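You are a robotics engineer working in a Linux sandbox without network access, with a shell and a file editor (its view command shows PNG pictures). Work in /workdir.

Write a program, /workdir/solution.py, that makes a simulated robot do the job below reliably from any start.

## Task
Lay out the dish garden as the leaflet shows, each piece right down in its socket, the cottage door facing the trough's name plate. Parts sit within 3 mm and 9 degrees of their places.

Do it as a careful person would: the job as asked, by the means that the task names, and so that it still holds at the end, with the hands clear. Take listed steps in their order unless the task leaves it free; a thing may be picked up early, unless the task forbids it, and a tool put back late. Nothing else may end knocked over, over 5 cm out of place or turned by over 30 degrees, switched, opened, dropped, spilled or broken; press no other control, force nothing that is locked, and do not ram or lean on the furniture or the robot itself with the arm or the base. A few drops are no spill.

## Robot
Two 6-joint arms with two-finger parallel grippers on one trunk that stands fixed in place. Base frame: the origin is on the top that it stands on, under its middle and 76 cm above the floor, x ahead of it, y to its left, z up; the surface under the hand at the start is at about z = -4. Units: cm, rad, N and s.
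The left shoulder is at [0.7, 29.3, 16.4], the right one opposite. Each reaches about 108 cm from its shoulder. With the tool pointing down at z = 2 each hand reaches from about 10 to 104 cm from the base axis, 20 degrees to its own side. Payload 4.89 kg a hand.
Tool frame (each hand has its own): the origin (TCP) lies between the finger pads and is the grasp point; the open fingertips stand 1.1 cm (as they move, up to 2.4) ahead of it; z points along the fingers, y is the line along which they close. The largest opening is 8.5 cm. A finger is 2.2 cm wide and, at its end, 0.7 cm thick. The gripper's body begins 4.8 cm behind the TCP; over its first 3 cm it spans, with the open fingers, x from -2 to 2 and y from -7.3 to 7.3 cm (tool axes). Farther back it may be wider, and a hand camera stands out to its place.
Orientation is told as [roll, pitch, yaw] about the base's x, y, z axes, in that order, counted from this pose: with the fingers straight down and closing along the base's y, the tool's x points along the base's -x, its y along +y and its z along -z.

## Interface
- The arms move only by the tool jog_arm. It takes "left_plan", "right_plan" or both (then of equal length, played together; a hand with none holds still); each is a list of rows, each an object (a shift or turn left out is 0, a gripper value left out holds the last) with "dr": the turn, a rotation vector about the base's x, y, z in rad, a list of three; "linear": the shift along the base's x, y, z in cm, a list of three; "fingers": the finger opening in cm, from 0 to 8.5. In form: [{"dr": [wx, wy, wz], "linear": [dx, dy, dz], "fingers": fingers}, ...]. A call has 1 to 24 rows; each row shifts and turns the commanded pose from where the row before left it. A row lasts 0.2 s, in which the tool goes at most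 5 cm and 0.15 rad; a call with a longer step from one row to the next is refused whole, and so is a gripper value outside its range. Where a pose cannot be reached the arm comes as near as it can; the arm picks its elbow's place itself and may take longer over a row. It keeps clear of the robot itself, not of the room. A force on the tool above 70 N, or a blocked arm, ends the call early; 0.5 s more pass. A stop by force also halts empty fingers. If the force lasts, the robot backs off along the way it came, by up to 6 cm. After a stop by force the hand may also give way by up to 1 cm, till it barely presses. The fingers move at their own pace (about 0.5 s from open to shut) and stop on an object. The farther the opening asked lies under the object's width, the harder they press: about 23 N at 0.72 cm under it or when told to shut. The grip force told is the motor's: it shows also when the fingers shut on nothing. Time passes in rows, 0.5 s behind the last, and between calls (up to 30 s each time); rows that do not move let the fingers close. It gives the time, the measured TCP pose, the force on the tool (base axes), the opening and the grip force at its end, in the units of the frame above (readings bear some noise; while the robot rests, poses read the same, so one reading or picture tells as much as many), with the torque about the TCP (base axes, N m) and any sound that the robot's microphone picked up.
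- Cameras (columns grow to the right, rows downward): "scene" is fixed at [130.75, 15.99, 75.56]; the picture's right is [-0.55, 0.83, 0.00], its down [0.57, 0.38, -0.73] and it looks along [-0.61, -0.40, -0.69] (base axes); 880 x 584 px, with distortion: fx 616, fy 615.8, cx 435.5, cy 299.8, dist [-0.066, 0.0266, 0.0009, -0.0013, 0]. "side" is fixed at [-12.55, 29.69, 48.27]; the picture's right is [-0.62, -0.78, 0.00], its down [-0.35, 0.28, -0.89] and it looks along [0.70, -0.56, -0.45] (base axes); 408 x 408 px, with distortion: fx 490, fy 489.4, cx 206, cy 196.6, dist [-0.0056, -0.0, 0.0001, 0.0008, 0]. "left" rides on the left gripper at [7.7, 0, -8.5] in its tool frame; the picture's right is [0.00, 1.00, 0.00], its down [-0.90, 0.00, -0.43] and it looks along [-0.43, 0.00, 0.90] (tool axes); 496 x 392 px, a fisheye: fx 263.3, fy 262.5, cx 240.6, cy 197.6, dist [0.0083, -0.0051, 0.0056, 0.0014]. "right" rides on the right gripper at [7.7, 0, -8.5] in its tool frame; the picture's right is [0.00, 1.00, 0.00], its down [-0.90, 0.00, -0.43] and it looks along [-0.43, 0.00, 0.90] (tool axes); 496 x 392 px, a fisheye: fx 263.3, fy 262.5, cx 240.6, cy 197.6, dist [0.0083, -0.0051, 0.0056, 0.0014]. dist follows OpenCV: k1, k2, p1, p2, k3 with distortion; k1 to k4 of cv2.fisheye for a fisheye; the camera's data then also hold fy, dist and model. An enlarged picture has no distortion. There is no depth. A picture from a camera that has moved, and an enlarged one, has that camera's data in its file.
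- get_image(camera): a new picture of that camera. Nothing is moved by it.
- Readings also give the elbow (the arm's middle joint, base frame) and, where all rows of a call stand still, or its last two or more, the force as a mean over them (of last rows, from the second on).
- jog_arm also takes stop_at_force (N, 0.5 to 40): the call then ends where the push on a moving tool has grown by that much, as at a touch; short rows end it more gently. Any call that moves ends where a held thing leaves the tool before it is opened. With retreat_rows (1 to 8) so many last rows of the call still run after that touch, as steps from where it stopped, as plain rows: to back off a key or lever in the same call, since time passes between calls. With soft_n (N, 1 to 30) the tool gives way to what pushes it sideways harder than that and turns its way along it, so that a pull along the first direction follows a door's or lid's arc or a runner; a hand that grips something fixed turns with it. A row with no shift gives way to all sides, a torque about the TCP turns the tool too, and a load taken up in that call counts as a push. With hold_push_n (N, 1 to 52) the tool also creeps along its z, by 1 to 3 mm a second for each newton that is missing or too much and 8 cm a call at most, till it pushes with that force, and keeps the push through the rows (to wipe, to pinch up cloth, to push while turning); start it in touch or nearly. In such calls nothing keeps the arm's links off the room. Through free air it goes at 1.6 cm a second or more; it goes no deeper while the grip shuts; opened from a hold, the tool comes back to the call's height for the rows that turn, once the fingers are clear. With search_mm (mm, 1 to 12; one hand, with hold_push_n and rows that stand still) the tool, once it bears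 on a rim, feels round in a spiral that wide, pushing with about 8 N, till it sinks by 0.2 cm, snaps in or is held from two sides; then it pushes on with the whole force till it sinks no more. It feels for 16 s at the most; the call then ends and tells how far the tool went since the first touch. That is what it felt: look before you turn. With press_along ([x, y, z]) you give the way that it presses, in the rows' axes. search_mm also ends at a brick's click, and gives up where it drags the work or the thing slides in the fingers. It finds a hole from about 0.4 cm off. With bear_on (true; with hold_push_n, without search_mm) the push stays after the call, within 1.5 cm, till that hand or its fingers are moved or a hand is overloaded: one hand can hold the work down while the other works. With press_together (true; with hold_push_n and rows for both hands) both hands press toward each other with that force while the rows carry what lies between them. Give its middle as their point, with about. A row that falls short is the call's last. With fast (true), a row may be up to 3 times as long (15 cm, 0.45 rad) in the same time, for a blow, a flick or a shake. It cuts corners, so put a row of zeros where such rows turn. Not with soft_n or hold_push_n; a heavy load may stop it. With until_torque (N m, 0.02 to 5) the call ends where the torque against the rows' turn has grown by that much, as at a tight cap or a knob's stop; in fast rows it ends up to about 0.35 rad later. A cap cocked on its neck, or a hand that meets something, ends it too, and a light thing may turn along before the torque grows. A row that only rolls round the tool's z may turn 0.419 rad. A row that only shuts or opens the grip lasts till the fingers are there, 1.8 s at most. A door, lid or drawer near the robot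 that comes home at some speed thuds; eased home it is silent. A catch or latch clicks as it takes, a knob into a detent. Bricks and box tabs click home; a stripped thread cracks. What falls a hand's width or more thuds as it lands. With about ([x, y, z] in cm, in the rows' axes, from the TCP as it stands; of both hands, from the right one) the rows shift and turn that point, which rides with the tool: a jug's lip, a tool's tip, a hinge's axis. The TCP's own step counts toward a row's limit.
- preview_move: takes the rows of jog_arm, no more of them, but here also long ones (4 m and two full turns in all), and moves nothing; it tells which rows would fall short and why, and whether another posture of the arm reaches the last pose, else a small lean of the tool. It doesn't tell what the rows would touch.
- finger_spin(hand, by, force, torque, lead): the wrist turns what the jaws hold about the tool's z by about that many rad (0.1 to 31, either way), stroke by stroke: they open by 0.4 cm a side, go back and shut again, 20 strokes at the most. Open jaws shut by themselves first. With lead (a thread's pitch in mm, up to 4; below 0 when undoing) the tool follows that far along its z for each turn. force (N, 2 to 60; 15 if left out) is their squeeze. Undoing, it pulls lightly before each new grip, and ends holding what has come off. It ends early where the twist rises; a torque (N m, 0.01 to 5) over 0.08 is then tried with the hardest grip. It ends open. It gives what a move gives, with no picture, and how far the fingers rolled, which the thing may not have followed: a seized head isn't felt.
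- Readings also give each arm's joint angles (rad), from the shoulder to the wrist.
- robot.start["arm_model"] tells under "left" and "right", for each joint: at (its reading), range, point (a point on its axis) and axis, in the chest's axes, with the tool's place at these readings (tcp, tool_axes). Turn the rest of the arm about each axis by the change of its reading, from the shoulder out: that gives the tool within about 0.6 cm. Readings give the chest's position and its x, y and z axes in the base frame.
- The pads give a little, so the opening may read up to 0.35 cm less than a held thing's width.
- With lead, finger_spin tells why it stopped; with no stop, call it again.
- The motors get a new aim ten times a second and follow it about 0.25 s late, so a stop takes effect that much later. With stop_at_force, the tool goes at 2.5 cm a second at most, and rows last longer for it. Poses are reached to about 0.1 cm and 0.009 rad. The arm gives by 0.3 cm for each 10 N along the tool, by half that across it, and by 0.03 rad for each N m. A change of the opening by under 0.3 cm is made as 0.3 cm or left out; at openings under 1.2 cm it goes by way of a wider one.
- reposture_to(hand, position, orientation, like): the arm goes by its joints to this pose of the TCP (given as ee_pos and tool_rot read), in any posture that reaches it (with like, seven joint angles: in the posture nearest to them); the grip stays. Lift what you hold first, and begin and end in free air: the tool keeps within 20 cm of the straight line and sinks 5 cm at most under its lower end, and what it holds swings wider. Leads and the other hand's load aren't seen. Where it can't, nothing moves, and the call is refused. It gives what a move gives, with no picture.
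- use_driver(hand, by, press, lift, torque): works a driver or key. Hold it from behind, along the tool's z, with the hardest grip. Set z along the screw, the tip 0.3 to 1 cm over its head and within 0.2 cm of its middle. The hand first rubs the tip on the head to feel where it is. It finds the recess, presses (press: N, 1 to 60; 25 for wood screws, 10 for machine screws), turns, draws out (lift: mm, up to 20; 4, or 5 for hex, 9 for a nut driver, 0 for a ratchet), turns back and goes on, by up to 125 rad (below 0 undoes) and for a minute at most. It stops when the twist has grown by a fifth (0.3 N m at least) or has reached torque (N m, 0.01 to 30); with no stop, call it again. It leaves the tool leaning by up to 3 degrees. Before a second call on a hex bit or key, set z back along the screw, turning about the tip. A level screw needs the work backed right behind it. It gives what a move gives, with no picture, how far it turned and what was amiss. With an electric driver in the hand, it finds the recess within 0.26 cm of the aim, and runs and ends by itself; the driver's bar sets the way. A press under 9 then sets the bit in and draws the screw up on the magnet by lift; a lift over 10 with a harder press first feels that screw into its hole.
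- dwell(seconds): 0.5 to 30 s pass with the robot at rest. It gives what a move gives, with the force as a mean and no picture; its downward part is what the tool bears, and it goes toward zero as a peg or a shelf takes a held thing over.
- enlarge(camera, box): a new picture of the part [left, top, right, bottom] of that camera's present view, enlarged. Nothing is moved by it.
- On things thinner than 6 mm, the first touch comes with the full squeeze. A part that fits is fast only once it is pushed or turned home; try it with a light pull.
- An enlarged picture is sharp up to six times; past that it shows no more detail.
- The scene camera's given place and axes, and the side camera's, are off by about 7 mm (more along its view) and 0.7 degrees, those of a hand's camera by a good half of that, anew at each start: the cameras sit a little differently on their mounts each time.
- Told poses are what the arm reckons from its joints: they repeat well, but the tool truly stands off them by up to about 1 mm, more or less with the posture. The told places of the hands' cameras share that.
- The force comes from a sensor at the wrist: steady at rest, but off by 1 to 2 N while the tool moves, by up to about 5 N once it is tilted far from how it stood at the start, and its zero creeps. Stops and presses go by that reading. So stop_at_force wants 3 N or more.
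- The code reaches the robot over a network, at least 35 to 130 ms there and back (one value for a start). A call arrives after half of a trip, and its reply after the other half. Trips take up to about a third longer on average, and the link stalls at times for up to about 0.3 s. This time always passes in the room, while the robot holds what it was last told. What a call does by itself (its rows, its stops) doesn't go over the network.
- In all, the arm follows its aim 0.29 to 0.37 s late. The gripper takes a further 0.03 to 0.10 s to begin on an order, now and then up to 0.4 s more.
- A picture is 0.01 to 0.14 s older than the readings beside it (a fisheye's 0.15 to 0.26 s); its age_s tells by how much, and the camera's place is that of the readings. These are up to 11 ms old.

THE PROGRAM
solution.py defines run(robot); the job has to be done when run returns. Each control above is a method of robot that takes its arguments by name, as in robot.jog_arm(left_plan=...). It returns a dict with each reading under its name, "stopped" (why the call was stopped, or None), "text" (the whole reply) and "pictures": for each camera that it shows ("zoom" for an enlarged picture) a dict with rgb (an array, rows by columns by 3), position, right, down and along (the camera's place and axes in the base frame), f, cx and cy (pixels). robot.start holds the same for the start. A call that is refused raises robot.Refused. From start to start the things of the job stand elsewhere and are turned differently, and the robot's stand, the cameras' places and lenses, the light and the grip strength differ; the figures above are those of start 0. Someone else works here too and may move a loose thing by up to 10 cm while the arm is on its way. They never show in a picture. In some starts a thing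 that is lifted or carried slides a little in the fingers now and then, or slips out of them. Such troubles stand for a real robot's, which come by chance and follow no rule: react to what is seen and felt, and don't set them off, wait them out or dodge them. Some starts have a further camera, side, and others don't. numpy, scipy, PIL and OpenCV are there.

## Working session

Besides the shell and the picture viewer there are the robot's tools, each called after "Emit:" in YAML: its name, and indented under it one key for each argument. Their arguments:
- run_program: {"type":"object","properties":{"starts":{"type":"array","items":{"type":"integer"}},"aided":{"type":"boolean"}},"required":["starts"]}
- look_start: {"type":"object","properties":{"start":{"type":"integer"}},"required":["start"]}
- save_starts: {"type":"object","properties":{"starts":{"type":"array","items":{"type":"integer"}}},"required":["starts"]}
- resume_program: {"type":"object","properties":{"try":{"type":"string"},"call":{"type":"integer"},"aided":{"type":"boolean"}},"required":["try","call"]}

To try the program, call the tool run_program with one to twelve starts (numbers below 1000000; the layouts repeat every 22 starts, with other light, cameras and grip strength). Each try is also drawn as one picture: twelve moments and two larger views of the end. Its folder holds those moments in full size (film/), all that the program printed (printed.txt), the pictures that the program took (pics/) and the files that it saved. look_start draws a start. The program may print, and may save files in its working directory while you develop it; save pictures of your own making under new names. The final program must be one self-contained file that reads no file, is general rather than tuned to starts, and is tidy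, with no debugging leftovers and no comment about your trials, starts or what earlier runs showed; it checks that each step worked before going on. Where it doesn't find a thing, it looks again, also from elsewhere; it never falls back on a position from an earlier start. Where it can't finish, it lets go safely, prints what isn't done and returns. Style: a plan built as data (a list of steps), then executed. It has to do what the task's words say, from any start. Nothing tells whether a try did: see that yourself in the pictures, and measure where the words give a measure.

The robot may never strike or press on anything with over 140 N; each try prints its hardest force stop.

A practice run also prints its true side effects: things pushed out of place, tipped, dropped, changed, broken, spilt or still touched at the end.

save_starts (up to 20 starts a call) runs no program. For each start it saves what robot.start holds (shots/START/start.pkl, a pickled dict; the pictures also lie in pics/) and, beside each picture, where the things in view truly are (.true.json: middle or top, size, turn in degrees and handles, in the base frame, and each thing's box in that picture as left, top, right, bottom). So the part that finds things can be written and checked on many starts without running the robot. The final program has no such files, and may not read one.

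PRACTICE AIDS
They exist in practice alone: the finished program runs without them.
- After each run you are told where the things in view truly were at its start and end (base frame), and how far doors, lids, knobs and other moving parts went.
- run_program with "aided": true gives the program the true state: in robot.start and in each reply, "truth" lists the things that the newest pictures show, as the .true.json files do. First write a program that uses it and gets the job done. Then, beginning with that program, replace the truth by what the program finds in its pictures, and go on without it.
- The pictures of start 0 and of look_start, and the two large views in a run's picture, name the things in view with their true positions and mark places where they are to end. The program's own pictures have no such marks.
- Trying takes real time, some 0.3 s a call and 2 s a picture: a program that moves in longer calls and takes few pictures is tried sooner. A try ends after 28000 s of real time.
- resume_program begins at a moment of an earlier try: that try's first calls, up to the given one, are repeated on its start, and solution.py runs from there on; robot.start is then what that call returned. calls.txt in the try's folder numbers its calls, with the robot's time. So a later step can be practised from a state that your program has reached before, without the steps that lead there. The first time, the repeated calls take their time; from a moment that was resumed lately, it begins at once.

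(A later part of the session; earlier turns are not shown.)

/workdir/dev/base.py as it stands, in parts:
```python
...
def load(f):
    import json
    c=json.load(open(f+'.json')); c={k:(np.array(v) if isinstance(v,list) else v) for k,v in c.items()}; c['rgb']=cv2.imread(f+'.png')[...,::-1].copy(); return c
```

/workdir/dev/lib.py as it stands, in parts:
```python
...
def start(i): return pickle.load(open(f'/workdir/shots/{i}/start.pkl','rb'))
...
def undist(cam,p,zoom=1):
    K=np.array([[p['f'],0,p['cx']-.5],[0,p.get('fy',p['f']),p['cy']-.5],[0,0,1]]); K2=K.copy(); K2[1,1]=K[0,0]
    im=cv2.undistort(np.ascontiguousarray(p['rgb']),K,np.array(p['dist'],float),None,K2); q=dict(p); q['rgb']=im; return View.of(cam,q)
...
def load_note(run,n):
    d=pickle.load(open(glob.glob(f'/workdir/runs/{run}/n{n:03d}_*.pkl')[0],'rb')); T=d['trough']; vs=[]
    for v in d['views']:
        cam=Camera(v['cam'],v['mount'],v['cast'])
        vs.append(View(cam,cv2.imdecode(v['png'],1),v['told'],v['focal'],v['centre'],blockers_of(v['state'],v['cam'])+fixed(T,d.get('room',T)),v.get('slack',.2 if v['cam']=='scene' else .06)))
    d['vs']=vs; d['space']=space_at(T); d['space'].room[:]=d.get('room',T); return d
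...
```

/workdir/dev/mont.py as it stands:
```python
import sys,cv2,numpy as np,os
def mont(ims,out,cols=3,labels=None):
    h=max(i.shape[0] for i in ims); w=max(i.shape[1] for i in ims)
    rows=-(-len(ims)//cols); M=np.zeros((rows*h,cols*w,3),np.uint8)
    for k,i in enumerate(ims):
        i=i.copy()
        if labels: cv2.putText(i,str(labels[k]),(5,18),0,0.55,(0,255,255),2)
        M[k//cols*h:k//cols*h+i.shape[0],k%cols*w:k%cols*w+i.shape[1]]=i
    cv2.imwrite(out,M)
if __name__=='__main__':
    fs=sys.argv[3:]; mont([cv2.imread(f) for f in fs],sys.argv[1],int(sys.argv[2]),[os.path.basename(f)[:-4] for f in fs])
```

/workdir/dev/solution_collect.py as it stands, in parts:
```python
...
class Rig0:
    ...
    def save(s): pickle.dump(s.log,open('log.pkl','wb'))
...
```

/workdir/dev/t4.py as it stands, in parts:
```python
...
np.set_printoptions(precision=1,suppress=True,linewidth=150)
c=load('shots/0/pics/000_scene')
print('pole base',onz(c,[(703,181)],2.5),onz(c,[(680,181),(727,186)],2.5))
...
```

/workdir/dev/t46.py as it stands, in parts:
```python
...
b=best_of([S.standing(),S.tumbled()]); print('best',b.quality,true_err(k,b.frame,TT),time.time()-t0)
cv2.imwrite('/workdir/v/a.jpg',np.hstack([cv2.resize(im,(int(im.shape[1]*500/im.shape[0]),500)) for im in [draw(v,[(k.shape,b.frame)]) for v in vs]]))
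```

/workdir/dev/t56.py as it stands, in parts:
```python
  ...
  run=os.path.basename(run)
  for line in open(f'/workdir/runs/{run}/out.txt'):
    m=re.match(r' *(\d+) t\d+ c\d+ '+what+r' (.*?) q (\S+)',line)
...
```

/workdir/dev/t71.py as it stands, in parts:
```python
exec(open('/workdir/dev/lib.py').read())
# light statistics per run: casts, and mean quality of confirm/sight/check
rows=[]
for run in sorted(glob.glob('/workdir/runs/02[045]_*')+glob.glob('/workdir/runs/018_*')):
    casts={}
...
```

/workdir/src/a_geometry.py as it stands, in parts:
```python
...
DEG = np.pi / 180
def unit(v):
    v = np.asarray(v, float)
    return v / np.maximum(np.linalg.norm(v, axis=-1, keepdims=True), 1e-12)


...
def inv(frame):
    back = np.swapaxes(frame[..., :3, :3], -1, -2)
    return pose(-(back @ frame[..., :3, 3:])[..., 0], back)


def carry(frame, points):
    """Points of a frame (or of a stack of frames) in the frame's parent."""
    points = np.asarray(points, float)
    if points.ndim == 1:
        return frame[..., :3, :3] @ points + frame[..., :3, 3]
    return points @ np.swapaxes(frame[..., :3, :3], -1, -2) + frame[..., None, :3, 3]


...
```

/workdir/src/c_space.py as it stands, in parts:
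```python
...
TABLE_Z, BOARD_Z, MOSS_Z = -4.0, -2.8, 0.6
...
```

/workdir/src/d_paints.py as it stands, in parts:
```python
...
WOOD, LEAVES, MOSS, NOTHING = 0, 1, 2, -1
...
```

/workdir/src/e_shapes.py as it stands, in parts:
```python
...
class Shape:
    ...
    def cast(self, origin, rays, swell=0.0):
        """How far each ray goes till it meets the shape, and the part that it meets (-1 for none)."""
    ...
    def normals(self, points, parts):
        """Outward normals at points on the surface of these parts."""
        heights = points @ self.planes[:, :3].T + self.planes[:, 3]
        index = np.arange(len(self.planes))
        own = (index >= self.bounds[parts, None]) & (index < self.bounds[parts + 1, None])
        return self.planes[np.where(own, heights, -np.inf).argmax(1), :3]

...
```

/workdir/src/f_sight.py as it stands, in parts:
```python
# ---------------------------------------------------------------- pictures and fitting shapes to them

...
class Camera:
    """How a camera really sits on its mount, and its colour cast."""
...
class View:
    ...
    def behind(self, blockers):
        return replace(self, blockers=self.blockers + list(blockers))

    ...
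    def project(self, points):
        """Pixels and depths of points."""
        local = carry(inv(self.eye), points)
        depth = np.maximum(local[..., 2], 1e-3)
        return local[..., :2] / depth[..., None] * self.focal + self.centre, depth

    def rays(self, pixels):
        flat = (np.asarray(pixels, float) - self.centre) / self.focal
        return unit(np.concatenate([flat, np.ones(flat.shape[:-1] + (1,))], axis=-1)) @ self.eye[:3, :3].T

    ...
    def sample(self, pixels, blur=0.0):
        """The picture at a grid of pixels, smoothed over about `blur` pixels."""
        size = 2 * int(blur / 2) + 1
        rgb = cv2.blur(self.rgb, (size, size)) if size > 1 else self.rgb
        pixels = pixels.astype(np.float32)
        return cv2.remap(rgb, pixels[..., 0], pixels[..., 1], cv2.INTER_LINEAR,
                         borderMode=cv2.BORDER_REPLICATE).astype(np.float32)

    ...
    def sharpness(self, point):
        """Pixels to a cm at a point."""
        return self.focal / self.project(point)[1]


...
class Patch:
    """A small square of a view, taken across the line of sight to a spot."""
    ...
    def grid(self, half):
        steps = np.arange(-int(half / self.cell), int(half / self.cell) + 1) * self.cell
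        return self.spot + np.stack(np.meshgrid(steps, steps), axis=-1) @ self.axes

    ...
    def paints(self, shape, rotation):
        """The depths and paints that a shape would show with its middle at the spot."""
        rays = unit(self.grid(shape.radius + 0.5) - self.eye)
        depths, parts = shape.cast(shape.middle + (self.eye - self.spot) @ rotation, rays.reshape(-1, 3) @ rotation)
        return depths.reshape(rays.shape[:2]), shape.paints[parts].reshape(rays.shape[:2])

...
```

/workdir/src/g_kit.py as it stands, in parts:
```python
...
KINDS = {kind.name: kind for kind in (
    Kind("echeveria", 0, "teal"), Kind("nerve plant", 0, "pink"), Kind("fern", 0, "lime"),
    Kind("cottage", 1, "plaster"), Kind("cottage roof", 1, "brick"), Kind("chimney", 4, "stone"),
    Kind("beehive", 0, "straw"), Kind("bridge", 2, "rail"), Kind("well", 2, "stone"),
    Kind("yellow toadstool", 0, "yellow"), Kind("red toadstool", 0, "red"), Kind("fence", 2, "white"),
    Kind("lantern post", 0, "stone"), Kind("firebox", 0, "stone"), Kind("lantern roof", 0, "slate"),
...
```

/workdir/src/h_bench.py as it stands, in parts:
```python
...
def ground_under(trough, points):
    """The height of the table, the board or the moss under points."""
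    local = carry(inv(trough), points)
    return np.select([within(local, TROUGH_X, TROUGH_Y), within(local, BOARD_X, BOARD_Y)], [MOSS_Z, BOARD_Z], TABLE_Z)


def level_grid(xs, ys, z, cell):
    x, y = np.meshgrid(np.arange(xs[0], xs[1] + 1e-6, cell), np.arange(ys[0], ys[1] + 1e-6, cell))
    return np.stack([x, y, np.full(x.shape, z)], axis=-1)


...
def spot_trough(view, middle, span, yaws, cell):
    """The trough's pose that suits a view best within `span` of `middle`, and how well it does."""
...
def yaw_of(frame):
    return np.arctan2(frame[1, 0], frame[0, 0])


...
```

Emit:
save_starts:
  starts: [240,241,242,243,244,245,246,247,248,249,250,251,252,253,254,255,256,257,258,259]

```text
shots/240: start.pkl, pics/000_scene.true.json, pics/000_right.true.json, pics/000_left.true.json, pics/000_side.true.json
shots/241: start.pkl, pics/000_scene.true.json, pics/000_right.true.json, pics/000_left.true.json, pics/000_side.true.json
shots/242: start.pkl, pics/000_scene.true.json, pics/000_right.true.json, pics/000_left.true.json, pics/000_side.true.json
shots/243: start.pkl, pics/000_scene.true.json, pics/000_right.true.json, pics/000_left.true.json, pics/000_side.true.json
shots/244: start.pkl, pics/000_scene.true.json, pics/000_right.true.json, pics/000_left.true.json, pics/000_side.true.json
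shots/245: start.pkl, pics/000_scene.true.json, pics/000_right.true.json, pics/000_left.true.json, pics/000_side.true.json
shots/246: start.pkl, pics/000_scene.true.json, pics/000_right.true.json, pics/000_left.true.json, pics/000_side.true.json
shots/247: start.pkl, pics/000_scene.true.json, pics/000_right.true.json, pics/000_left.true.json, pics/000_side.true.json
shots/248: start.pkl, pics/000_scene.true.json, pics/000_right.true.json, pics/000_left.true.json, pics/000_side.true.json
shots/249: start.pkl, pics/000_scene.true.json, pics/000_right.true.json, pics/000_left.true.json, pics/000_side.true.json
shots/250: start.pkl, pics/000_scene.true.json, pics/000_right.true.json, pics/000_left.true.json, pics/000_side.true.json
shots/251: start.pkl, pics/000_scene.true.json, pics/000_right.true.json, pics/000_left.true.json, pics/000_side.true.json
shots/252: start.pkl, pics/000_scene.true.json, pics/000_right.true.json, pics/000_left.true.json, pics/000_side.true.json
shots/253: start.pkl, pics/000_scene.true.json, pics/000_right.true.json, pics/000_left.true.json, pics/000_side.true.json
shots/254: start.pkl, pics/000_scene.true.json, pics/000_right.true.json, pics/000_left.true.json, pics/000_side.true.json
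shots/255: start.pkl, pics/000_scene.true.json, pics/000_right.true.json, pics/000_left.true.json, pics/000_side.true.json
shots/256: start.pkl, pics/000_scene.true.json, pics/000_right.true.json, pics/000_left.true.json, pics/000_side.true.json
shots/257: start.pkl, pics/000_scene.true.json, pics/000_right.true.json, pics/000_left.true.json, pics/000_side.true.json
shots/258: start.pkl, pics/000_scene.true.json, pics/000_right.true.json, pics/000_left.true.json, pics/000_side.true.json
shots/259: start.pkl, pics/000_scene.true.json, pics/000_right.true.json, pics/000_left.true.json, pics/000_side.true.json
```

Emit:
save_starts:
  starts: [260,261,262,263,264,265,266,267,268,269,270,271,272,273,274,275,276,277,278,279]

```text
shots/260: start.pkl, pics/000_scene.true.json, pics/000_right.true.json, pics/000_left.true.json, pics/000_side.true.json
shots/261: start.pkl, pics/000_scene.true.json, pics/000_right.true.json, pics/000_left.true.json, pics/000_side.true.json
shots/262: start.pkl, pics/000_scene.true.json, pics/000_right.true.json, pics/000_left.true.json, pics/000_side.true.json
shots/263: start.pkl, pics/000_scene.true.json, pics/000_right.true.json, pics/000_left.true.json, pics/000_side.true.json
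shots/264: start.pkl, pics/000_scene.true.json, pics/000_right.true.json, pics/000_left.true.json, pics/000_side.true.json
shots/265: start.pkl, pics/000_scene.true.json, pics/000_right.true.json, pics/000_left.true.json, pics/000_side.true.json
shots/266: start.pkl, pics/000_scene.true.json, pics/000_right.true.json, pics/000_left.true.json, pics/000_side.true.json
shots/267: start.pkl, pics/000_scene.true.json, pics/000_right.true.json, pics/000_left.true.json, pics/000_side.true.json
shots/268: start.pkl, pics/000_scene.true.json, pics/000_right.true.json, pics/000_left.true.json, pics/000_side.true.json
shots/269: start.pkl, pics/000_scene.true.json, pics/000_right.true.json, pics/000_left.true.json, pics/000_side.true.json
shots/270: start.pkl, pics/000_scene.true.json, pics/000_right.true.json, pics/000_left.true.json, pics/000_side.true.json
shots/271: start.pkl, pics/000_scene.true.json, pics/000_right.true.json, pics/000_left.true.json, pics/000_side.true.json
shots/272: start.pkl, pics/000_scene.true.json, pics/000_right.true.json, pics/000_left.true.json, pics/000_side.true.json
shots/273: start.pkl, pics/000_scene.true.json, pics/000_right.true.json, pics/000_left.true.json, pics/000_side.true.json
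shots/274: start.pkl, pics/000_scene.true.json, pics/000_right.true.json, pics/000_left.true.json, pics/000_side.true.json
shots/275: start.pkl, pics/000_scene.true.json, pics/000_right.true.json, pics/000_left.true.json, pics/000_side.true.json
shots/276: start.pkl, pics/000_scene.true.json, pics/000_right.true.json, pics/000_left.true.json, pics/000_side.true.json
shots/277: start.pkl, pics/000_scene.true.json, pics/000_right.true.json, pics/000_left.true.json, pics/000_side.true.json
shots/278: start.pkl, pics/000_scene.true.json, pics/000_right.true.json, pics/000_left.true.json, pics/000_side.true.json
shots/279: start.pkl, pics/000_scene.true.json, pics/000_right.true.json, pics/000_left.true.json, pics/000_side.true.json
```

```bash
cd /workdir; cat > dev/t72.py <<'E'
exec(open('/workdir/dev/lib.py').read())
ST={0:(0,0),2:(0,0),6:(0,0),9:(0,0),11:(0,0),14:(0,0),19:(0,0),8:(-5,0),17:(-5,0)}
ims=[];rows=[]
items=[(n,f'/workdir/shots/{n}/pics/000_scene') for n in list(range(40))+list(range(200,280))]+[(int(r.split('start')[1]),r+'/pics/000_scene') for r in sorted(glob.glob('/workdir/runs/02[045]_*'))]
for n,f in items:
    p=json.load(open(f+'.json')); rgb=cv2.imread(f+'.png')[...,::-1]
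    if n<40: rgb=start(n)['pictures']['scene']['rgb']
    p['rgb']=rgb; v=undist(Camera('scene'),p)
    o=O+[*ST.get(n%22,(-5,-5)),0]
    b=o+np.vstack([level_grid((-25,24),(11,15),BOARD_Z,.5).reshape(-1,3),level_grid((-22,-16),(-14,11),BOARD_Z,.5).reshape(-1,3)])
    s=v.sample(v.project(b)[0][None])[0]
    g=o+level_grid((-58,32),(-25,25),BOARD_Z,.2)[::-1]
    top=v.sample(v.project(g)[0]).astype(np.uint8)[...,::-1].copy()
    cv2.putText(top,str(n),(4,22),0,.8,(255,0,0),2)
    rows.append((np.median(s,0),n,top))
rows.sort(key=lambda r:-r[0].sum())
print([(r[1],r[0].astype(int).tolist()) for r in rows[:14]+rows[-6:]])
print(np.percentile([r[0] for r in rows],[0,5,25,50,75,95,100],axis=0))
sel=rows[:16]+rows[-8:]
cv2.imwrite('/workdir/v/a.jpg',np.vstack([np.hstack([r[2] for r in sel[k:k+4]]) for k in range(0,24,4)]))
E
python dev/t72.py
```

```text
[(96, [255, 233, 166]), (205, [255, 228, 166]), (28, [248, 226, 166]), (30, [253, 218, 157]), (274, [250, 219, 159]), (102, [244, 216, 161]), (90, [255, 216, 149]), (36, [249, 213, 157]), (16, [253, 212, 149]), (201, [250, 211, 153]), (264, [251, 211, 152]), (270, [248, 212, 154]), (104, [245, 213, 154]), (261, [244, 211, 154]), (27, [187, 151, 102]), (107, [177, 150, 112]), (232, [183, 149, 105]), (4, [190, 147, 99]), (277, [173, 143, 105]), (78, [154, 125, 87])]
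[[154.   125.    87.  ]
 [189.75 156.   108.  ]
 [206.   169.75 119.  ]
 [220.5  181.25 128.  ]
 [231.25 193.   139.  ]
 [250.   213.   154.12]
 [255.   233.   166.  ]]
```

View /workdir/v/a.jpg

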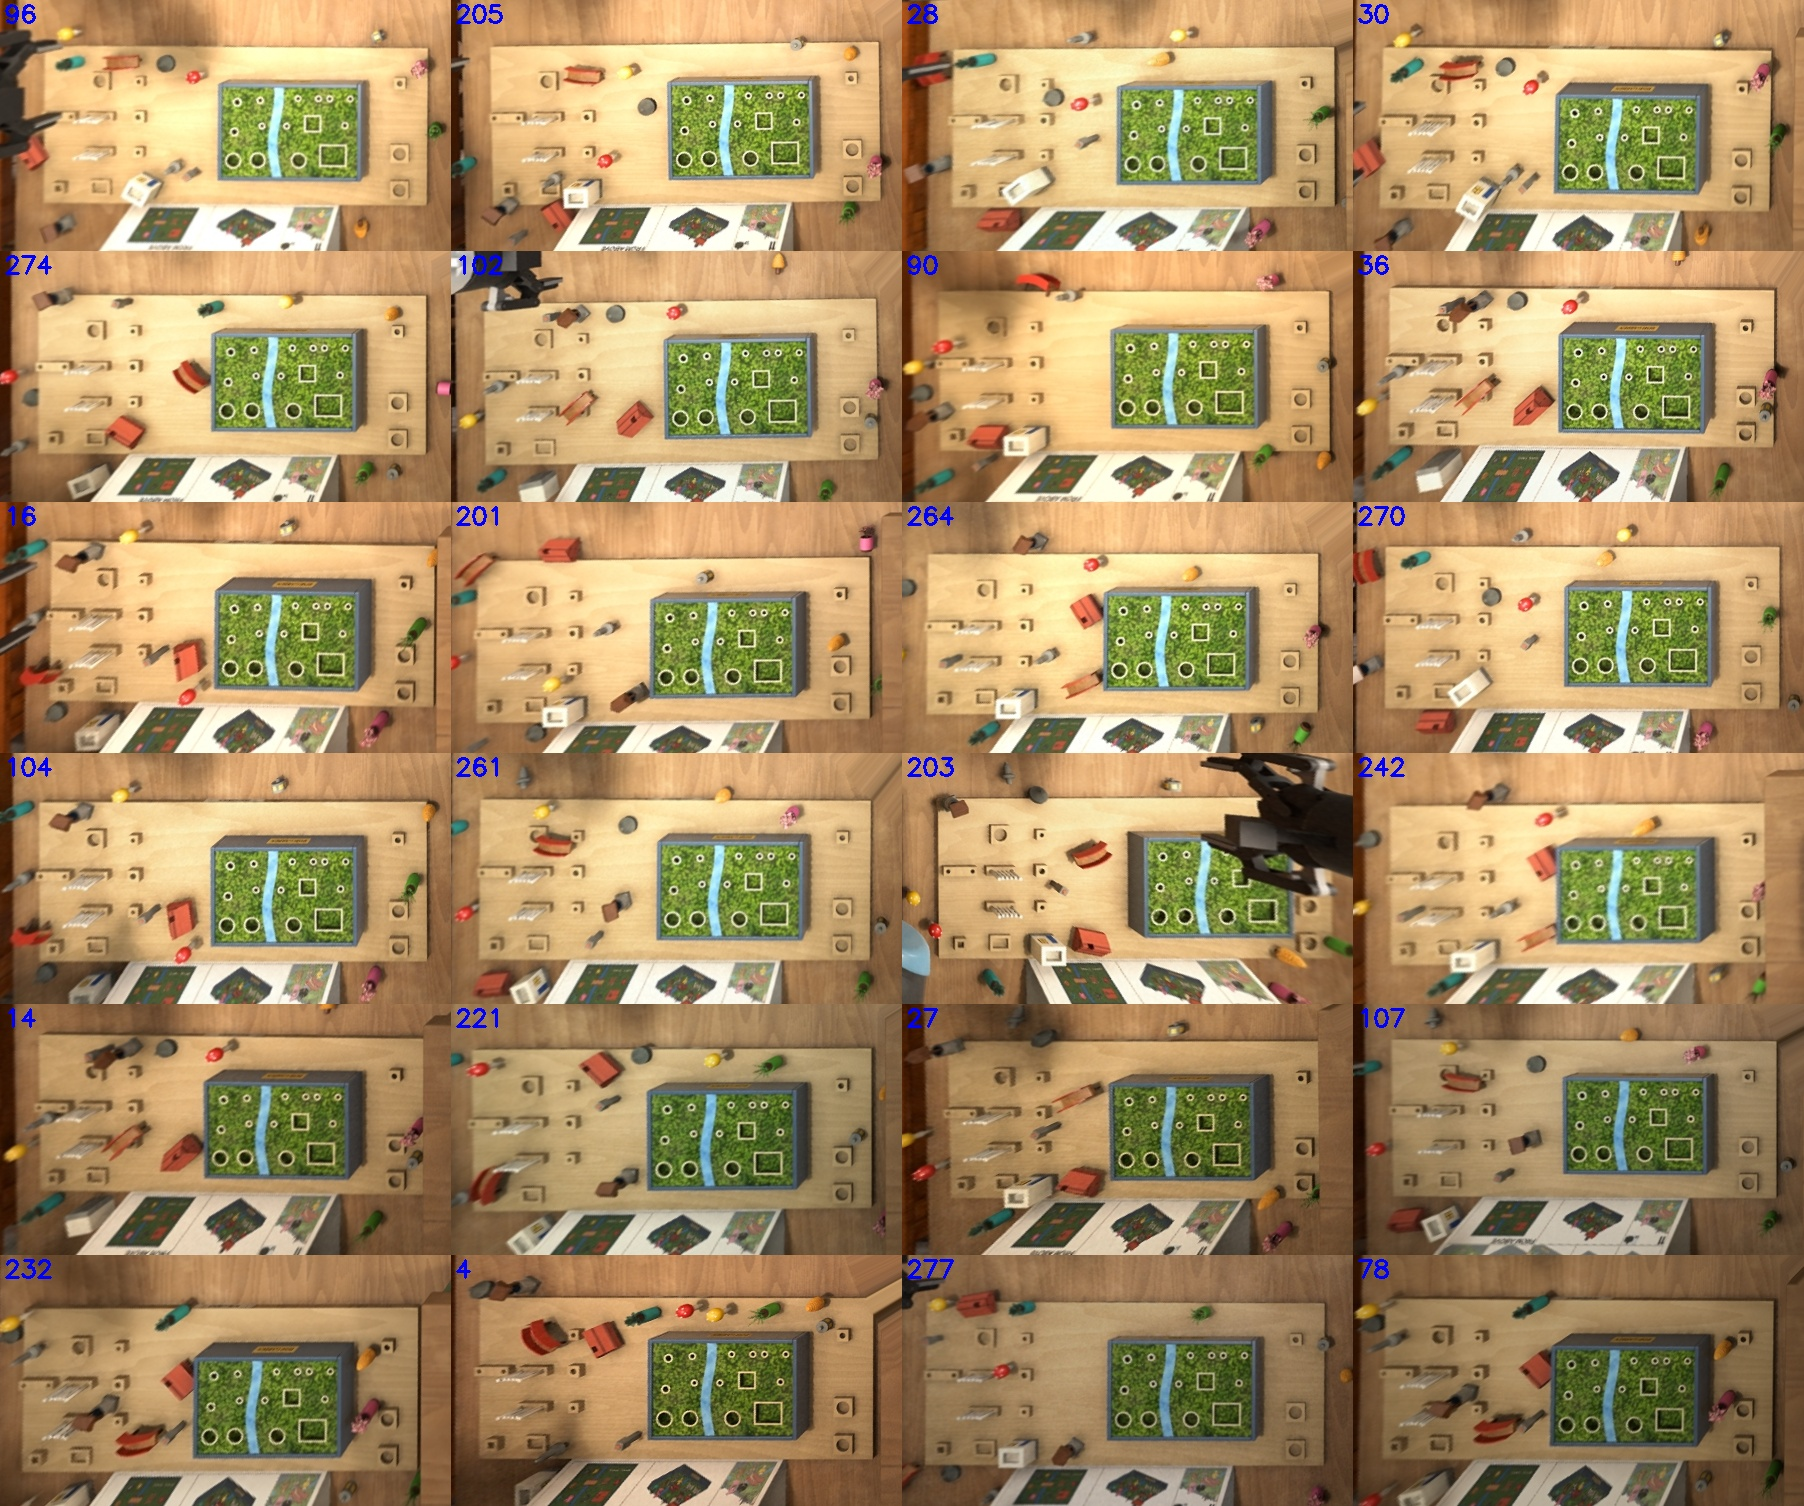

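```bash
cd /workdir; cat > dev/t73.py <<'E'
exec(open('/workdir/dev/lib.py').read())
ST={0:(0,0),2:(0,0),6:(0,0),9:(0,0),11:(0,0),14:(0,0),19:(0,0),8:(-5,0),17:(-5,0)}
items=[(n,f'/workdir/shots/{n}/pics/000_') for n in list(range(40))+list(range(200,280))]+[(int(r.split('start')[1]),r+'/pics/000_') for r in sorted(glob.glob('/workdir/runs/02[045]_*'))]
R=[]
for n,f in items:
    p=json.load(open(f+'scene.json')); o=O+[*ST.get(n%22,(-5,-5)),0]; e=np.array(p['position'])-o
    R.append((np.degrees(np.arctan2(e[1],e[0])),n,e.round(0),round(p['f']),cv2.imread(f+'scene.png').shape[:2],os.path.exists(f+'side.json'),cv2.imread(f+'left.png').shape[:2],json.load(open(f+'left.json'))['f']))
R.sort(key=lambda r:r[0])
for r in R[:5]+R[60:63]+R[-14:]: print(round(r[0]),*r[1:])
print(np.percentile([[*r[2],r[3],r[7]] for r in R],[0,5,50,95,100],axis=0), {r[4] for r in R},{r[6] for r in R}, np.mean([r[5] for r in R]))
E
python dev/t73.py
```

```text
21 234 [60. 24. 60.] 586 (584, 880) True (392, 496) 263.3
22 53 [62. 25. 61.] 606 (584, 880) True (392, 496) 263.3
26 81 [57. 28. 76.] 608 (584, 880) True (392, 496) 263.3
26 227 [56. 27. 72.] 619 (584, 880) True (392, 496) 263.3
26 46 [80. 40. 93.] 744 (584, 880) True (392, 496) 263.3
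40 26 [42. 36. 90.] 635 (584, 880) True (392, 496) 263.3
40 276 [ 67.  57. 108.] 744 (584, 880) True (392, 496) 263.3
40 249 [71. 60. 94.] 744 (584, 880) True (392, 496) 263.3
57 105 [36. 57. 73.] 605 (584, 880) True (392, 496) 263.3
58 258 [40. 64. 73.] 675 (584, 880) True (392, 496) 263.3
60 228 [33. 57. 80.] 617 (584, 880) True (392, 496) 263.3
142 211 [-57.  45.  95.] 585 (584, 880) True (392, 496) 263.3
144 241 [-65.  48.  85.] 651 (584, 880) True (392, 496) 263.3
148 213 [-70.  44.  78.] 744 (584, 880) True (392, 496) 263.3
149 70 [-58.  35.  92.] 587 (584, 880) True (392, 496) 263.3
150 268 [-63.  36.  89.] 576 (584, 880) True (392, 496) 263.3
150 247 [-67.  38.  82.] 541 (584, 880) True (392, 496) 263.3
151 246 [-75.  42.  75.] 564 (584, 880) True (392, 496) 263.3
155 203 [-80.  37.  71.] 566 (584, 880) True (392, 496) 263.3
157 72 [-73.  31.  90.] 531 (584, 880) True (392, 496) 263.3
157 215 [-74.  31.  81.] 587 (584, 880) True (392, 496) 263.3
157 88 [-76.  32.  84.] 501 (584, 880) True (392, 496) 263.3
[[-80.    24.    57.   494.   263.3 ]
 [-63.5   29.    61.75 528.   263.3 ]
 [ 48.    44.    78.   628.5  263.3 ]
 [ 72.5   67.25 104.25 744.   263.3 ]
 [111.    83.   117.   744.   263.3 ]] {(584, 880)} {(392, 496)} 1.0
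```

View /workdir/shots/203/pics/000_scene.png

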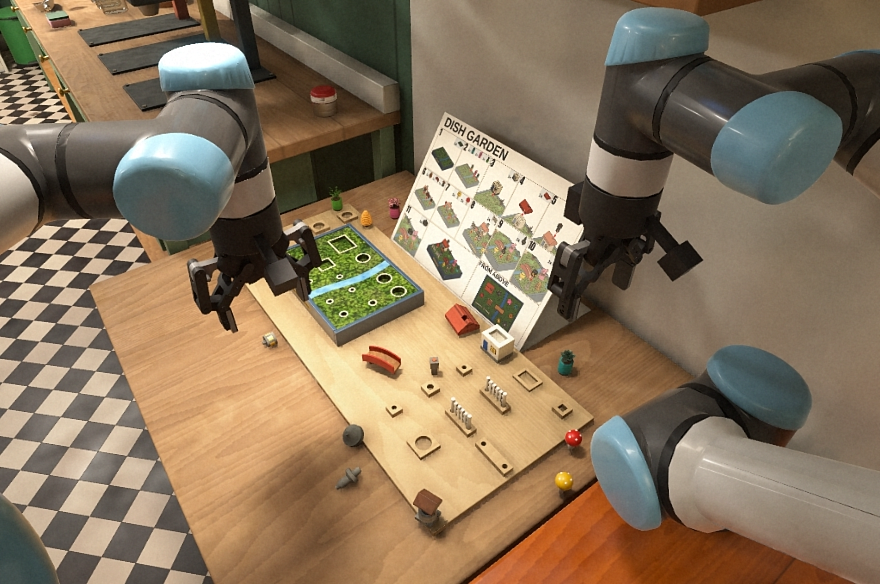

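```bash
cd /workdir; cat > dev/t74.py <<'E'
exec(open('/workdir/dev/lib.py').read())
ST={0:(0,0),2:(0,0),6:(0,0),9:(0,0),11:(0,0),14:(0,0),19:(0,0),8:(-5,0),17:(-5,0)}
res=[]
for n in map(int,sys.argv[1:]) if sys.argv[1:] else list(range(40))+list(range(200,280)):
    st=start(n); o=O+[*ST.get(n%22,(-5,-5)),0]
    view=undist(Camera('scene'),st['pictures']['scene'])
    _, rough = spot_trough(view, np.array([60.0, 0, 0]), 55, np.arange(0, 180, 5) * DEG, 0.5)
    s=[spot_trough(view, rough[:3, 3], 3, yaw_of(rough) + (np.arange(-4, 5)+k)*DEG, 0.2) for k in (0,180)]
    s.sort(key=lambda a:-a[0]); f=s[0][1]
    res.append((s[0][0],s[1][0],n,(f[:3,3]-o)[:2],yaw_of(f)/DEG))
for key in (lambda r:r[0],lambda r:r[0]-r[1],lambda r:-np.linalg.norm(r[3]),lambda r:-abs(r[4])):
    print([(r[2],round(r[0],2),round(r[1],2),r[3].round(1).tolist(),round(r[4])) for r in sorted(res,key=key)[:6]])
E
time python dev/t74.py
```

```text
[(211, 0.37, 0.36, [38.5, 14.1], 95), (203, 0.72, 0.61, [1.0, -0.0], 0), (202, 0.73, 0.63, [2.2, 0.6], -1), (243, 0.78, 0.67, [2.2, 1.8], 0), (17, 0.78, 0.66, [-0.3, -1.9], 0), (233, 0.78, 0.68, [0.0, 0.8], 0)]
[(211, 0.37, 0.36, [38.5, 14.1], 95), (202, 0.73, 0.63, [2.2, 0.6], -1), (215, 0.81, 0.71, [0.2, -0.4], 0), (233, 0.78, 0.68, [0.0, 0.8], 0), (33, 0.84, 0.74, [2.4, -1.4], 1), (27, 0.79, 0.68, [1.7, 1.8], 0)]
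[(211, 0.37, 0.36, [38.5, 14.1], 95), (250, 0.81, 0.69, [3.7, -0.4], 0), (217, 0.83, 0.7, [2.7, 1.6], 0), (38, 0.85, 0.73, [-1.8, 2.5], -1), (243, 0.78, 0.67, [2.2, 1.8], 0), (14, 0.79, 0.68, [0.5, 2.8], 0)]
[(211, 0.37, 0.36, [38.5, 14.1], 95), (16, 0.84, 0.71, [2.2, 0.5], -1), (19, 0.85, 0.7, [-1.3, 1.6], -1), (29, 0.85, 0.72, [0.7, 0.3], -1), (33, 0.84, 0.74, [2.4, -1.4], 1), (38, 0.85, 0.73, [-1.8, 2.5], -1)]
real	0m46.140s
user	0m45.379s
sys	0m0.531s
```

```bash
cd /workdir; python - <<'E'
exec(open('/workdir/dev/lib.py').read())
st=start(211)
ims=[cv2.resize(st['pictures'][c]['rgb'][...,::-1],(int(584*st['pictures'][c]['rgb'].shape[1]/st['pictures'][c]['rgb'].shape[0]),584)) for c in ('scene','left','right','side')]
a=np.hstack(ims[:2]); b=np.hstack(ims[2:]); b=np.pad(b,((0,0),(0,a.shape[1]-b.shape[1]),(0,0)))
cv2.imwrite('v/a.jpg',np.vstack([a,b]))
print({k:v for k,v in st.items() if 'ee_pos' in k or 'angles' in k})
for n in list(range(22))+[203,211,215,241]:
    st=start(n); print(n,st['left_ee_pos'],st['left_tool_rot'],st['right_ee_pos'],st['right_tool_rot'])
E
```

```text
{'left_ee_pos': [47.52, 0.06, 27.02], 'left_joint angles': [0.562, 0.209, 0.0, 1.534, 1.745, 1.571, 0.562], 'right_ee_pos': [40.41, -38.91, 24.57], 'right_joint angles': [-0.309, -0.405, 0.0, 2.147, 1.742, 1.571, -0.309]}
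0 [55.67, 6.86, 33.06] [0.0, -0.004, -0.002] [28.34, -26.57, 26.46] [0.0, 0.0, 0.0]
1 [56.11, 0.26, 31.53] [0.0, 0.0, 0.0] [40.04, -39.27, 23.56] [0.0, 0.0, 0.002]
2 [47.44, -2.15, 24.97] [0.0, 0.0, 0.0] [28.76, -26.1, 30.79] [0.0, 0.0, 0.0]
3 [47.21, -4.97, 25.89] [0.0, 0.0, 0.002] [39.39, -39.96, 23.01] [0.0, 0.002, 0.0]
4 [55.27, 9.66, 32.65] [0.0, 0.0, 0.0] [45.51, -32.87, 20.02] [0.0, 0.0, 0.0]
5 [47.36, -3.85, 22.4] [0.0, -0.004, 0.0] [24.41, -30.24, 31.26] [-0.002, 0.0, 0.0]
6 [63.9, 10.22, 25.65] [0.0, 0.0, 0.0] [52.31, -38.17, 20.07] [0.0, -0.002, -0.002]
7 [55.95, 4.25, 25.27] [0.0, 0.0, 0.002] [29.52, -37.18, 26.04] [0.0, 0.0, 0.002]
8 [56.05, -1.58, 30.96] [0.0, 0.002, 0.002] [25.23, -29.53, 30.1] [0.0, -0.002, 0.004]
9 [55.08, 10.71, 22.66] [-0.002, 0.0, 0.0] [54.38, -38.88, 20.07] [0.0, 0.0, 0.002]
10 [47.47, 0.64, 28.65] [-0.003, 0.0, 0.0] [34.72, -32.42, 25.15] [0.0, 0.0, 0.0]
11 [55.79, 6.03, 30.12] [0.0, 0.0, 0.002] [35.86, -31.13, 26.64] [0.0, -0.002, 0.0]
12 [47.37, -2.92, 29.51] [0.0, 0.002, 0.001] [26.36, -28.44, 32.42] [0.002, -0.002, 0.003]
13 [47.49, 0.81, 26.43] [0.0, 0.0, 0.0] [29.28, -25.49, 25.87] [0.002, 0.0, 0.0]
14 [56.13, 0.84, 32.58] [-0.002, 0.002, 0.002] [41.32, -37.97, 25.42] [0.0, 0.002, 0.002]
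15 [64.39, 8.32, 29.67] [0.0, 0.0, 0.0] [48.29, -43.67, 22.04] [0.0, 0.0, 0.0]
16 [56.12, -0.06, 22.46] [0.0, 0.0, 0.0] [39.81, -39.5, 19.96] [0.0, 0.0, 0.002]
17 [55.97, 2.97, 27.01] [0.0, -0.002, -0.002] [27.52, -27.35, 29.8] [0.002, 0.002, 0.001]
18 [38.59, -4.42, 31.64] [0.0, -0.002, 0.002] [35.37, -43.58, 24.64] [0.0, 0.0, 0.002]
19 [58.84, 8.28, 29.66] [0.0, 0.0, 0.0] [27.06, -27.82, 27.95] [0.0, 0.002, 0.002]
20 [56.11, 0.71, 30.74] [0.0, -0.001, 0.0] [27.28, -27.63, 32.55] [0.0, 0.0, 0.002]
21 [64.53, 5.28, 22.27] [0.0, 0.0, 0.0] [42.59, -36.5, 19.99] [0.0, 0.0, 0.0]
203 [47.47, -1.09, 24.95] [0.0, 0.0, 0.002] [23.2, -31.15, 28.39] [0.0, 0.0, 0.0]
211 [47.52, 0.06, 27.02] [0.0, -0.002, 0.0] [40.41, -38.91, 24.57] [0.0, 0.0, 0.002]
215 [60.99, 10.61, 22.77] [0.0, 0.0, 0.0] [34.5, -32.63, 25.03] [0.0, 0.0, 0.0]
241 [64.61, 4.66, 23.11] [0.0, 0.0, 0.002] [54.22, -46.3, 20.07] [0.0, -0.002, 0.0]
```

View /workdir/v/a.jpg

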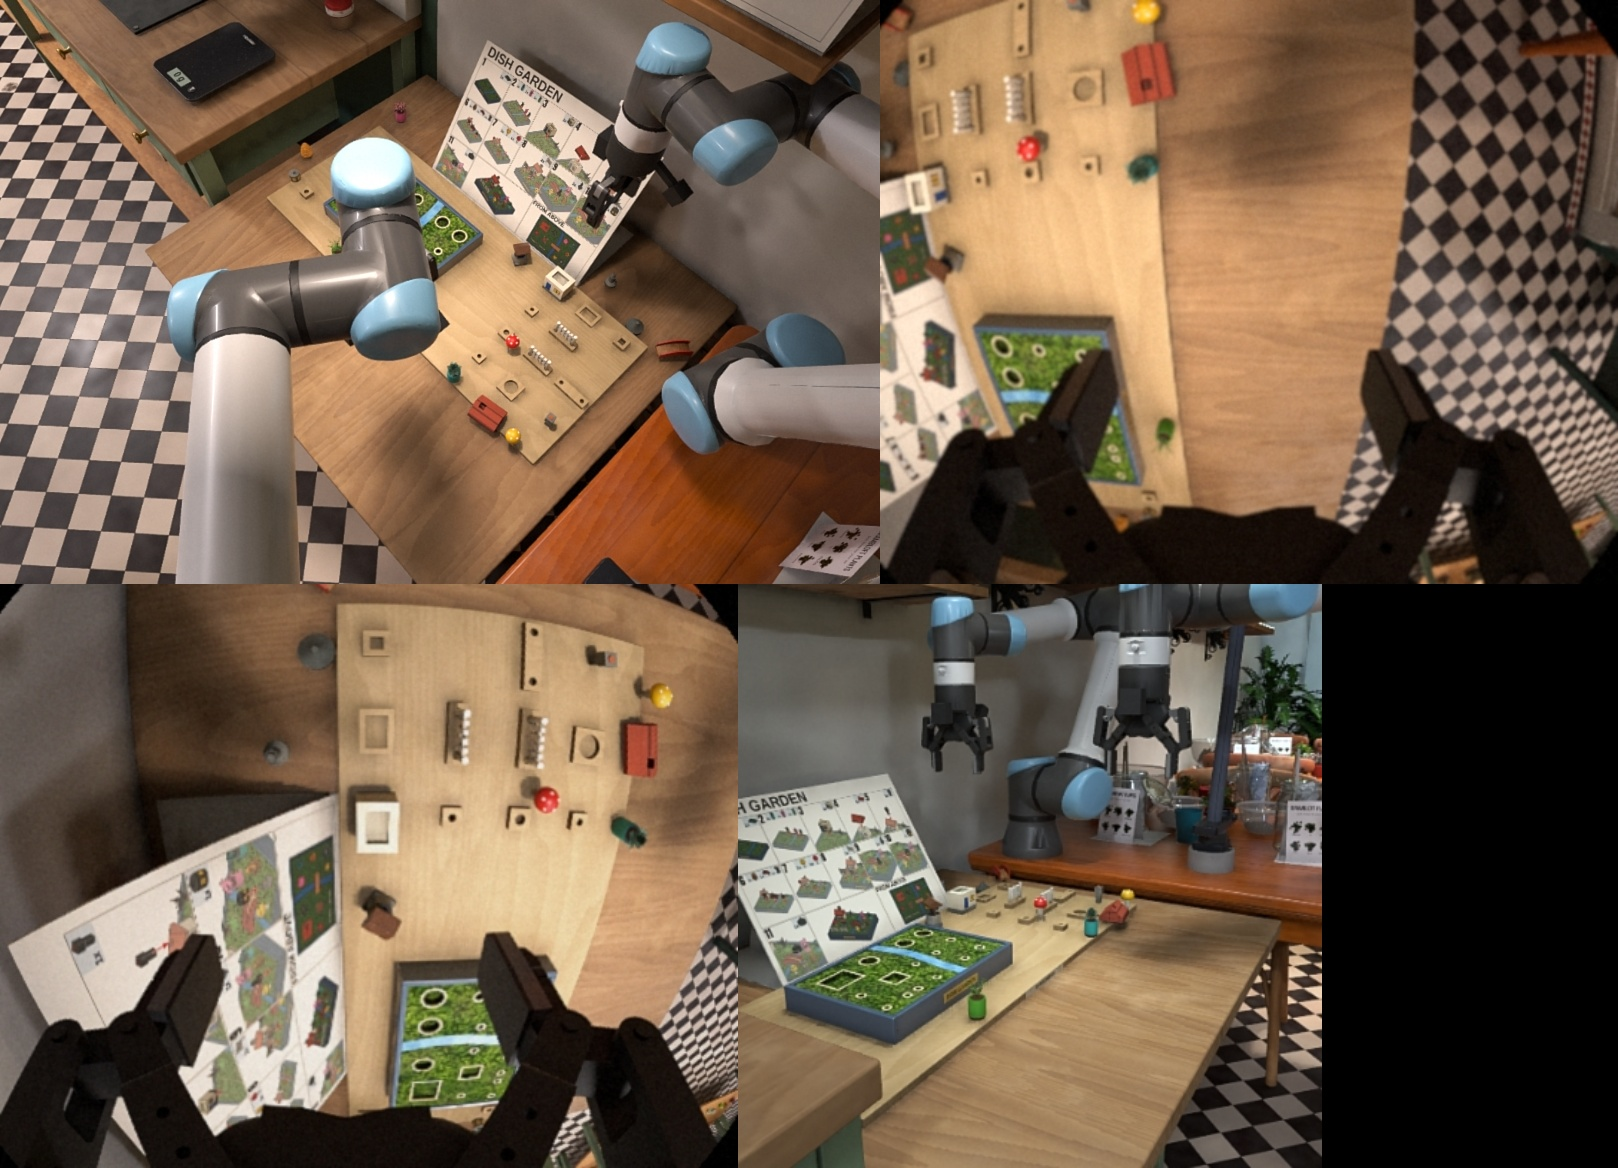

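```bash
cd /workdir; cat > dev/t75.py <<'E'
exec(open('/workdir/dev/lib.py').read())
import re
# index of notes with kind, true error; then labelled colour samples
idx=[]
for run in sorted(glob.glob('/workdir/runs/02[045]_*')+glob.glob('/workdir/runs/018_*')):
    run=run[14:]
    for l in open(f'/workdir/runs/{run}/out.txt'):
        m=re.match(r' *(\d+) t\d+ c\d+ (study|confirm|check|sight) ([a-z ]+?) q (-?[\d.]+) foot.*?tilt ([\d.]+) yaw (-?\d+).*TRUE err \[(.*?)\] tilt (\d+) yaw (-?[\d.]+)',l)
        if m:
            e=np.array(m[7].split(),float)
            idx.append(dict(run=run,n=int(m[1]),tag=m[2],kind=m[3],q=float(m[4]),tilt=float(m[5]),err=float(np.linalg.norm(e)),ttilt=int(m[8]),dyaw=float(m[6])-float(m[9])))
for e in idx:
    k=KINDS[e['kind']]; per=360/max(k.repeats,1)
    dy=abs((e['dyaw']-180+per/2)%per-per/2) if k.repeats and e['ttilt']<30 else 0
    e['good']=bool(e['err']<(.5 if k.leafy else .25) and abs(e['tilt']-e['ttilt'])<(8 if k.leafy else 4) and dy<5)
pickle.dump(idx,open('/workdir/dev/idx.pkl','wb'))
print(len(idx),sum(e['good'] for e in idx))
rng=np.random.default_rng(0); S=[]; runs=sorted({e['run'] for e in idx}); seen=set()
for e in idx:
    if not e['good'] or e['tag']=='check' and e['kind'] not in ('cottage','fence'): continue
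    key=(e['run'],e['kind'],e['tag'])
    if key in seen: continue
    seen.add(key)
    d=load_note(e['run'],e['n']); kind=KINDS[e['kind']]; sh=kind.shape; fr=d['frame']
    oth=[(KINDS[k].shape,f) for k,f,_ in d['pieces'] if f is not None and np.linalg.norm(f[:3,3]-fr[:3,3])>1.5]
    for v in d['vs']:
        v=v.behind(oth); mid=carry(fr,sh.middle)
        if v.sharpness(mid)<12: continue
        p=Patch(v,mid,sh.radius+.5,.1); pts=p.grid(sh.radius+.5); rays=unit(pts-p.eye).reshape(-1,3)
        o=carry(inv(fr),p.eye); dep,parts=sh.cast(o,rays@fr[:3,:3]); shape2=pts.shape[:2]
        paint=sh.paints[parts].reshape(shape2); ok=p.open_range>np.minimum(dep.reshape(shape2),p.range+4)-.2
        nz=np.ones(len(rays)); hit=parts>=0
        nz[hit]=(sh.normals(o+dep[hit,None]*(rays[hit]@fr[:3,:3]),parts[hit])@fr[:3,:3].T)[:,2]
        rgb=v.sample(v.project(pts)[0],.1*v.sharpness(mid))
        for pa in np.unique(paint):
            if pa==NOTHING and e['tag'] not in('confirm','study'): continue
            m=cv2.erode(np.uint8((paint==pa)&ok),np.ones((7,7) if pa==NOTHING else (3,3),np.uint8))>0
            if pa==NOTHING: m&=ground_under(d['trough'],pts)<0
            ii=np.flatnonzero(m.ravel()); ii=rng.choice(ii,min(len(ii),max(len(ii)//12,8),60),replace=False)
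            for i in ii: S.append([runs.index(e['run']),('scene','left','right').index(v.camera.name),pa,*rgb.reshape(-1,3)[i],*v.camera.cast,nz[i],list(KINDS).index(e['kind'])])
np.save('/workdir/dev/samples.npy',np.array(S,np.float32)); pickle.dump(runs,open('/workdir/dev/runs.pkl','wb')); print(len(S))
E
time python dev/t75.py; python -c "import matplotlib; print(matplotlib.__version__)"
```

```text
2687 2514
259310
real	1m25.334s
user	1m21.561s
sys	0m2.466s
Traceback (most recent call last):
  File "<string>", line 1, in <module>
    import matplotlib; print(matplotlib.__version__)
    ^^^^^^^^^^^^^^^^^
ModuleNotFoundError: No module named 'matplotlib'
```

```bash
cd /workdir; ls; wc -l src/*.py dev/tail.py dev/lib.py; cat build.py
```

```text
__pycache__
build.py
dev
pics
runs
shots
snap
solution.py
src
start0
v
   148 src/a_geometry.py
   120 src/b_arm.py
   210 src/c_space.py
    52 src/d_paints.py
    90 src/e_shapes.py
   344 src/f_sight.py
   187 src/g_kit.py
   180 src/h_bench.py
   208 src/i_finding.py
   247 src/j_moves.py
   114 src/k_rig.py
    24 src/l_plan.py
   210 src/m_scout.py
   311 src/n_job.py
   108 dev/tail.py
    70 dev/lib.py
  2623 total
import glob,sys,re
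src='\n\n'.join(open(f).read() for f in sorted(glob.glob('/workdir/src/[a-z]_*.py')))
if 'final' in sys.argv: src=''.join(l for l in src.splitlines(True) if '#DBG' not in l)
else: src+=open('/workdir/dev/tail.py').read()
open('/workdir/solution.py','w').write(src); compile(src,'solution.py','exec'); print(len(src.splitlines()),'lines')
```

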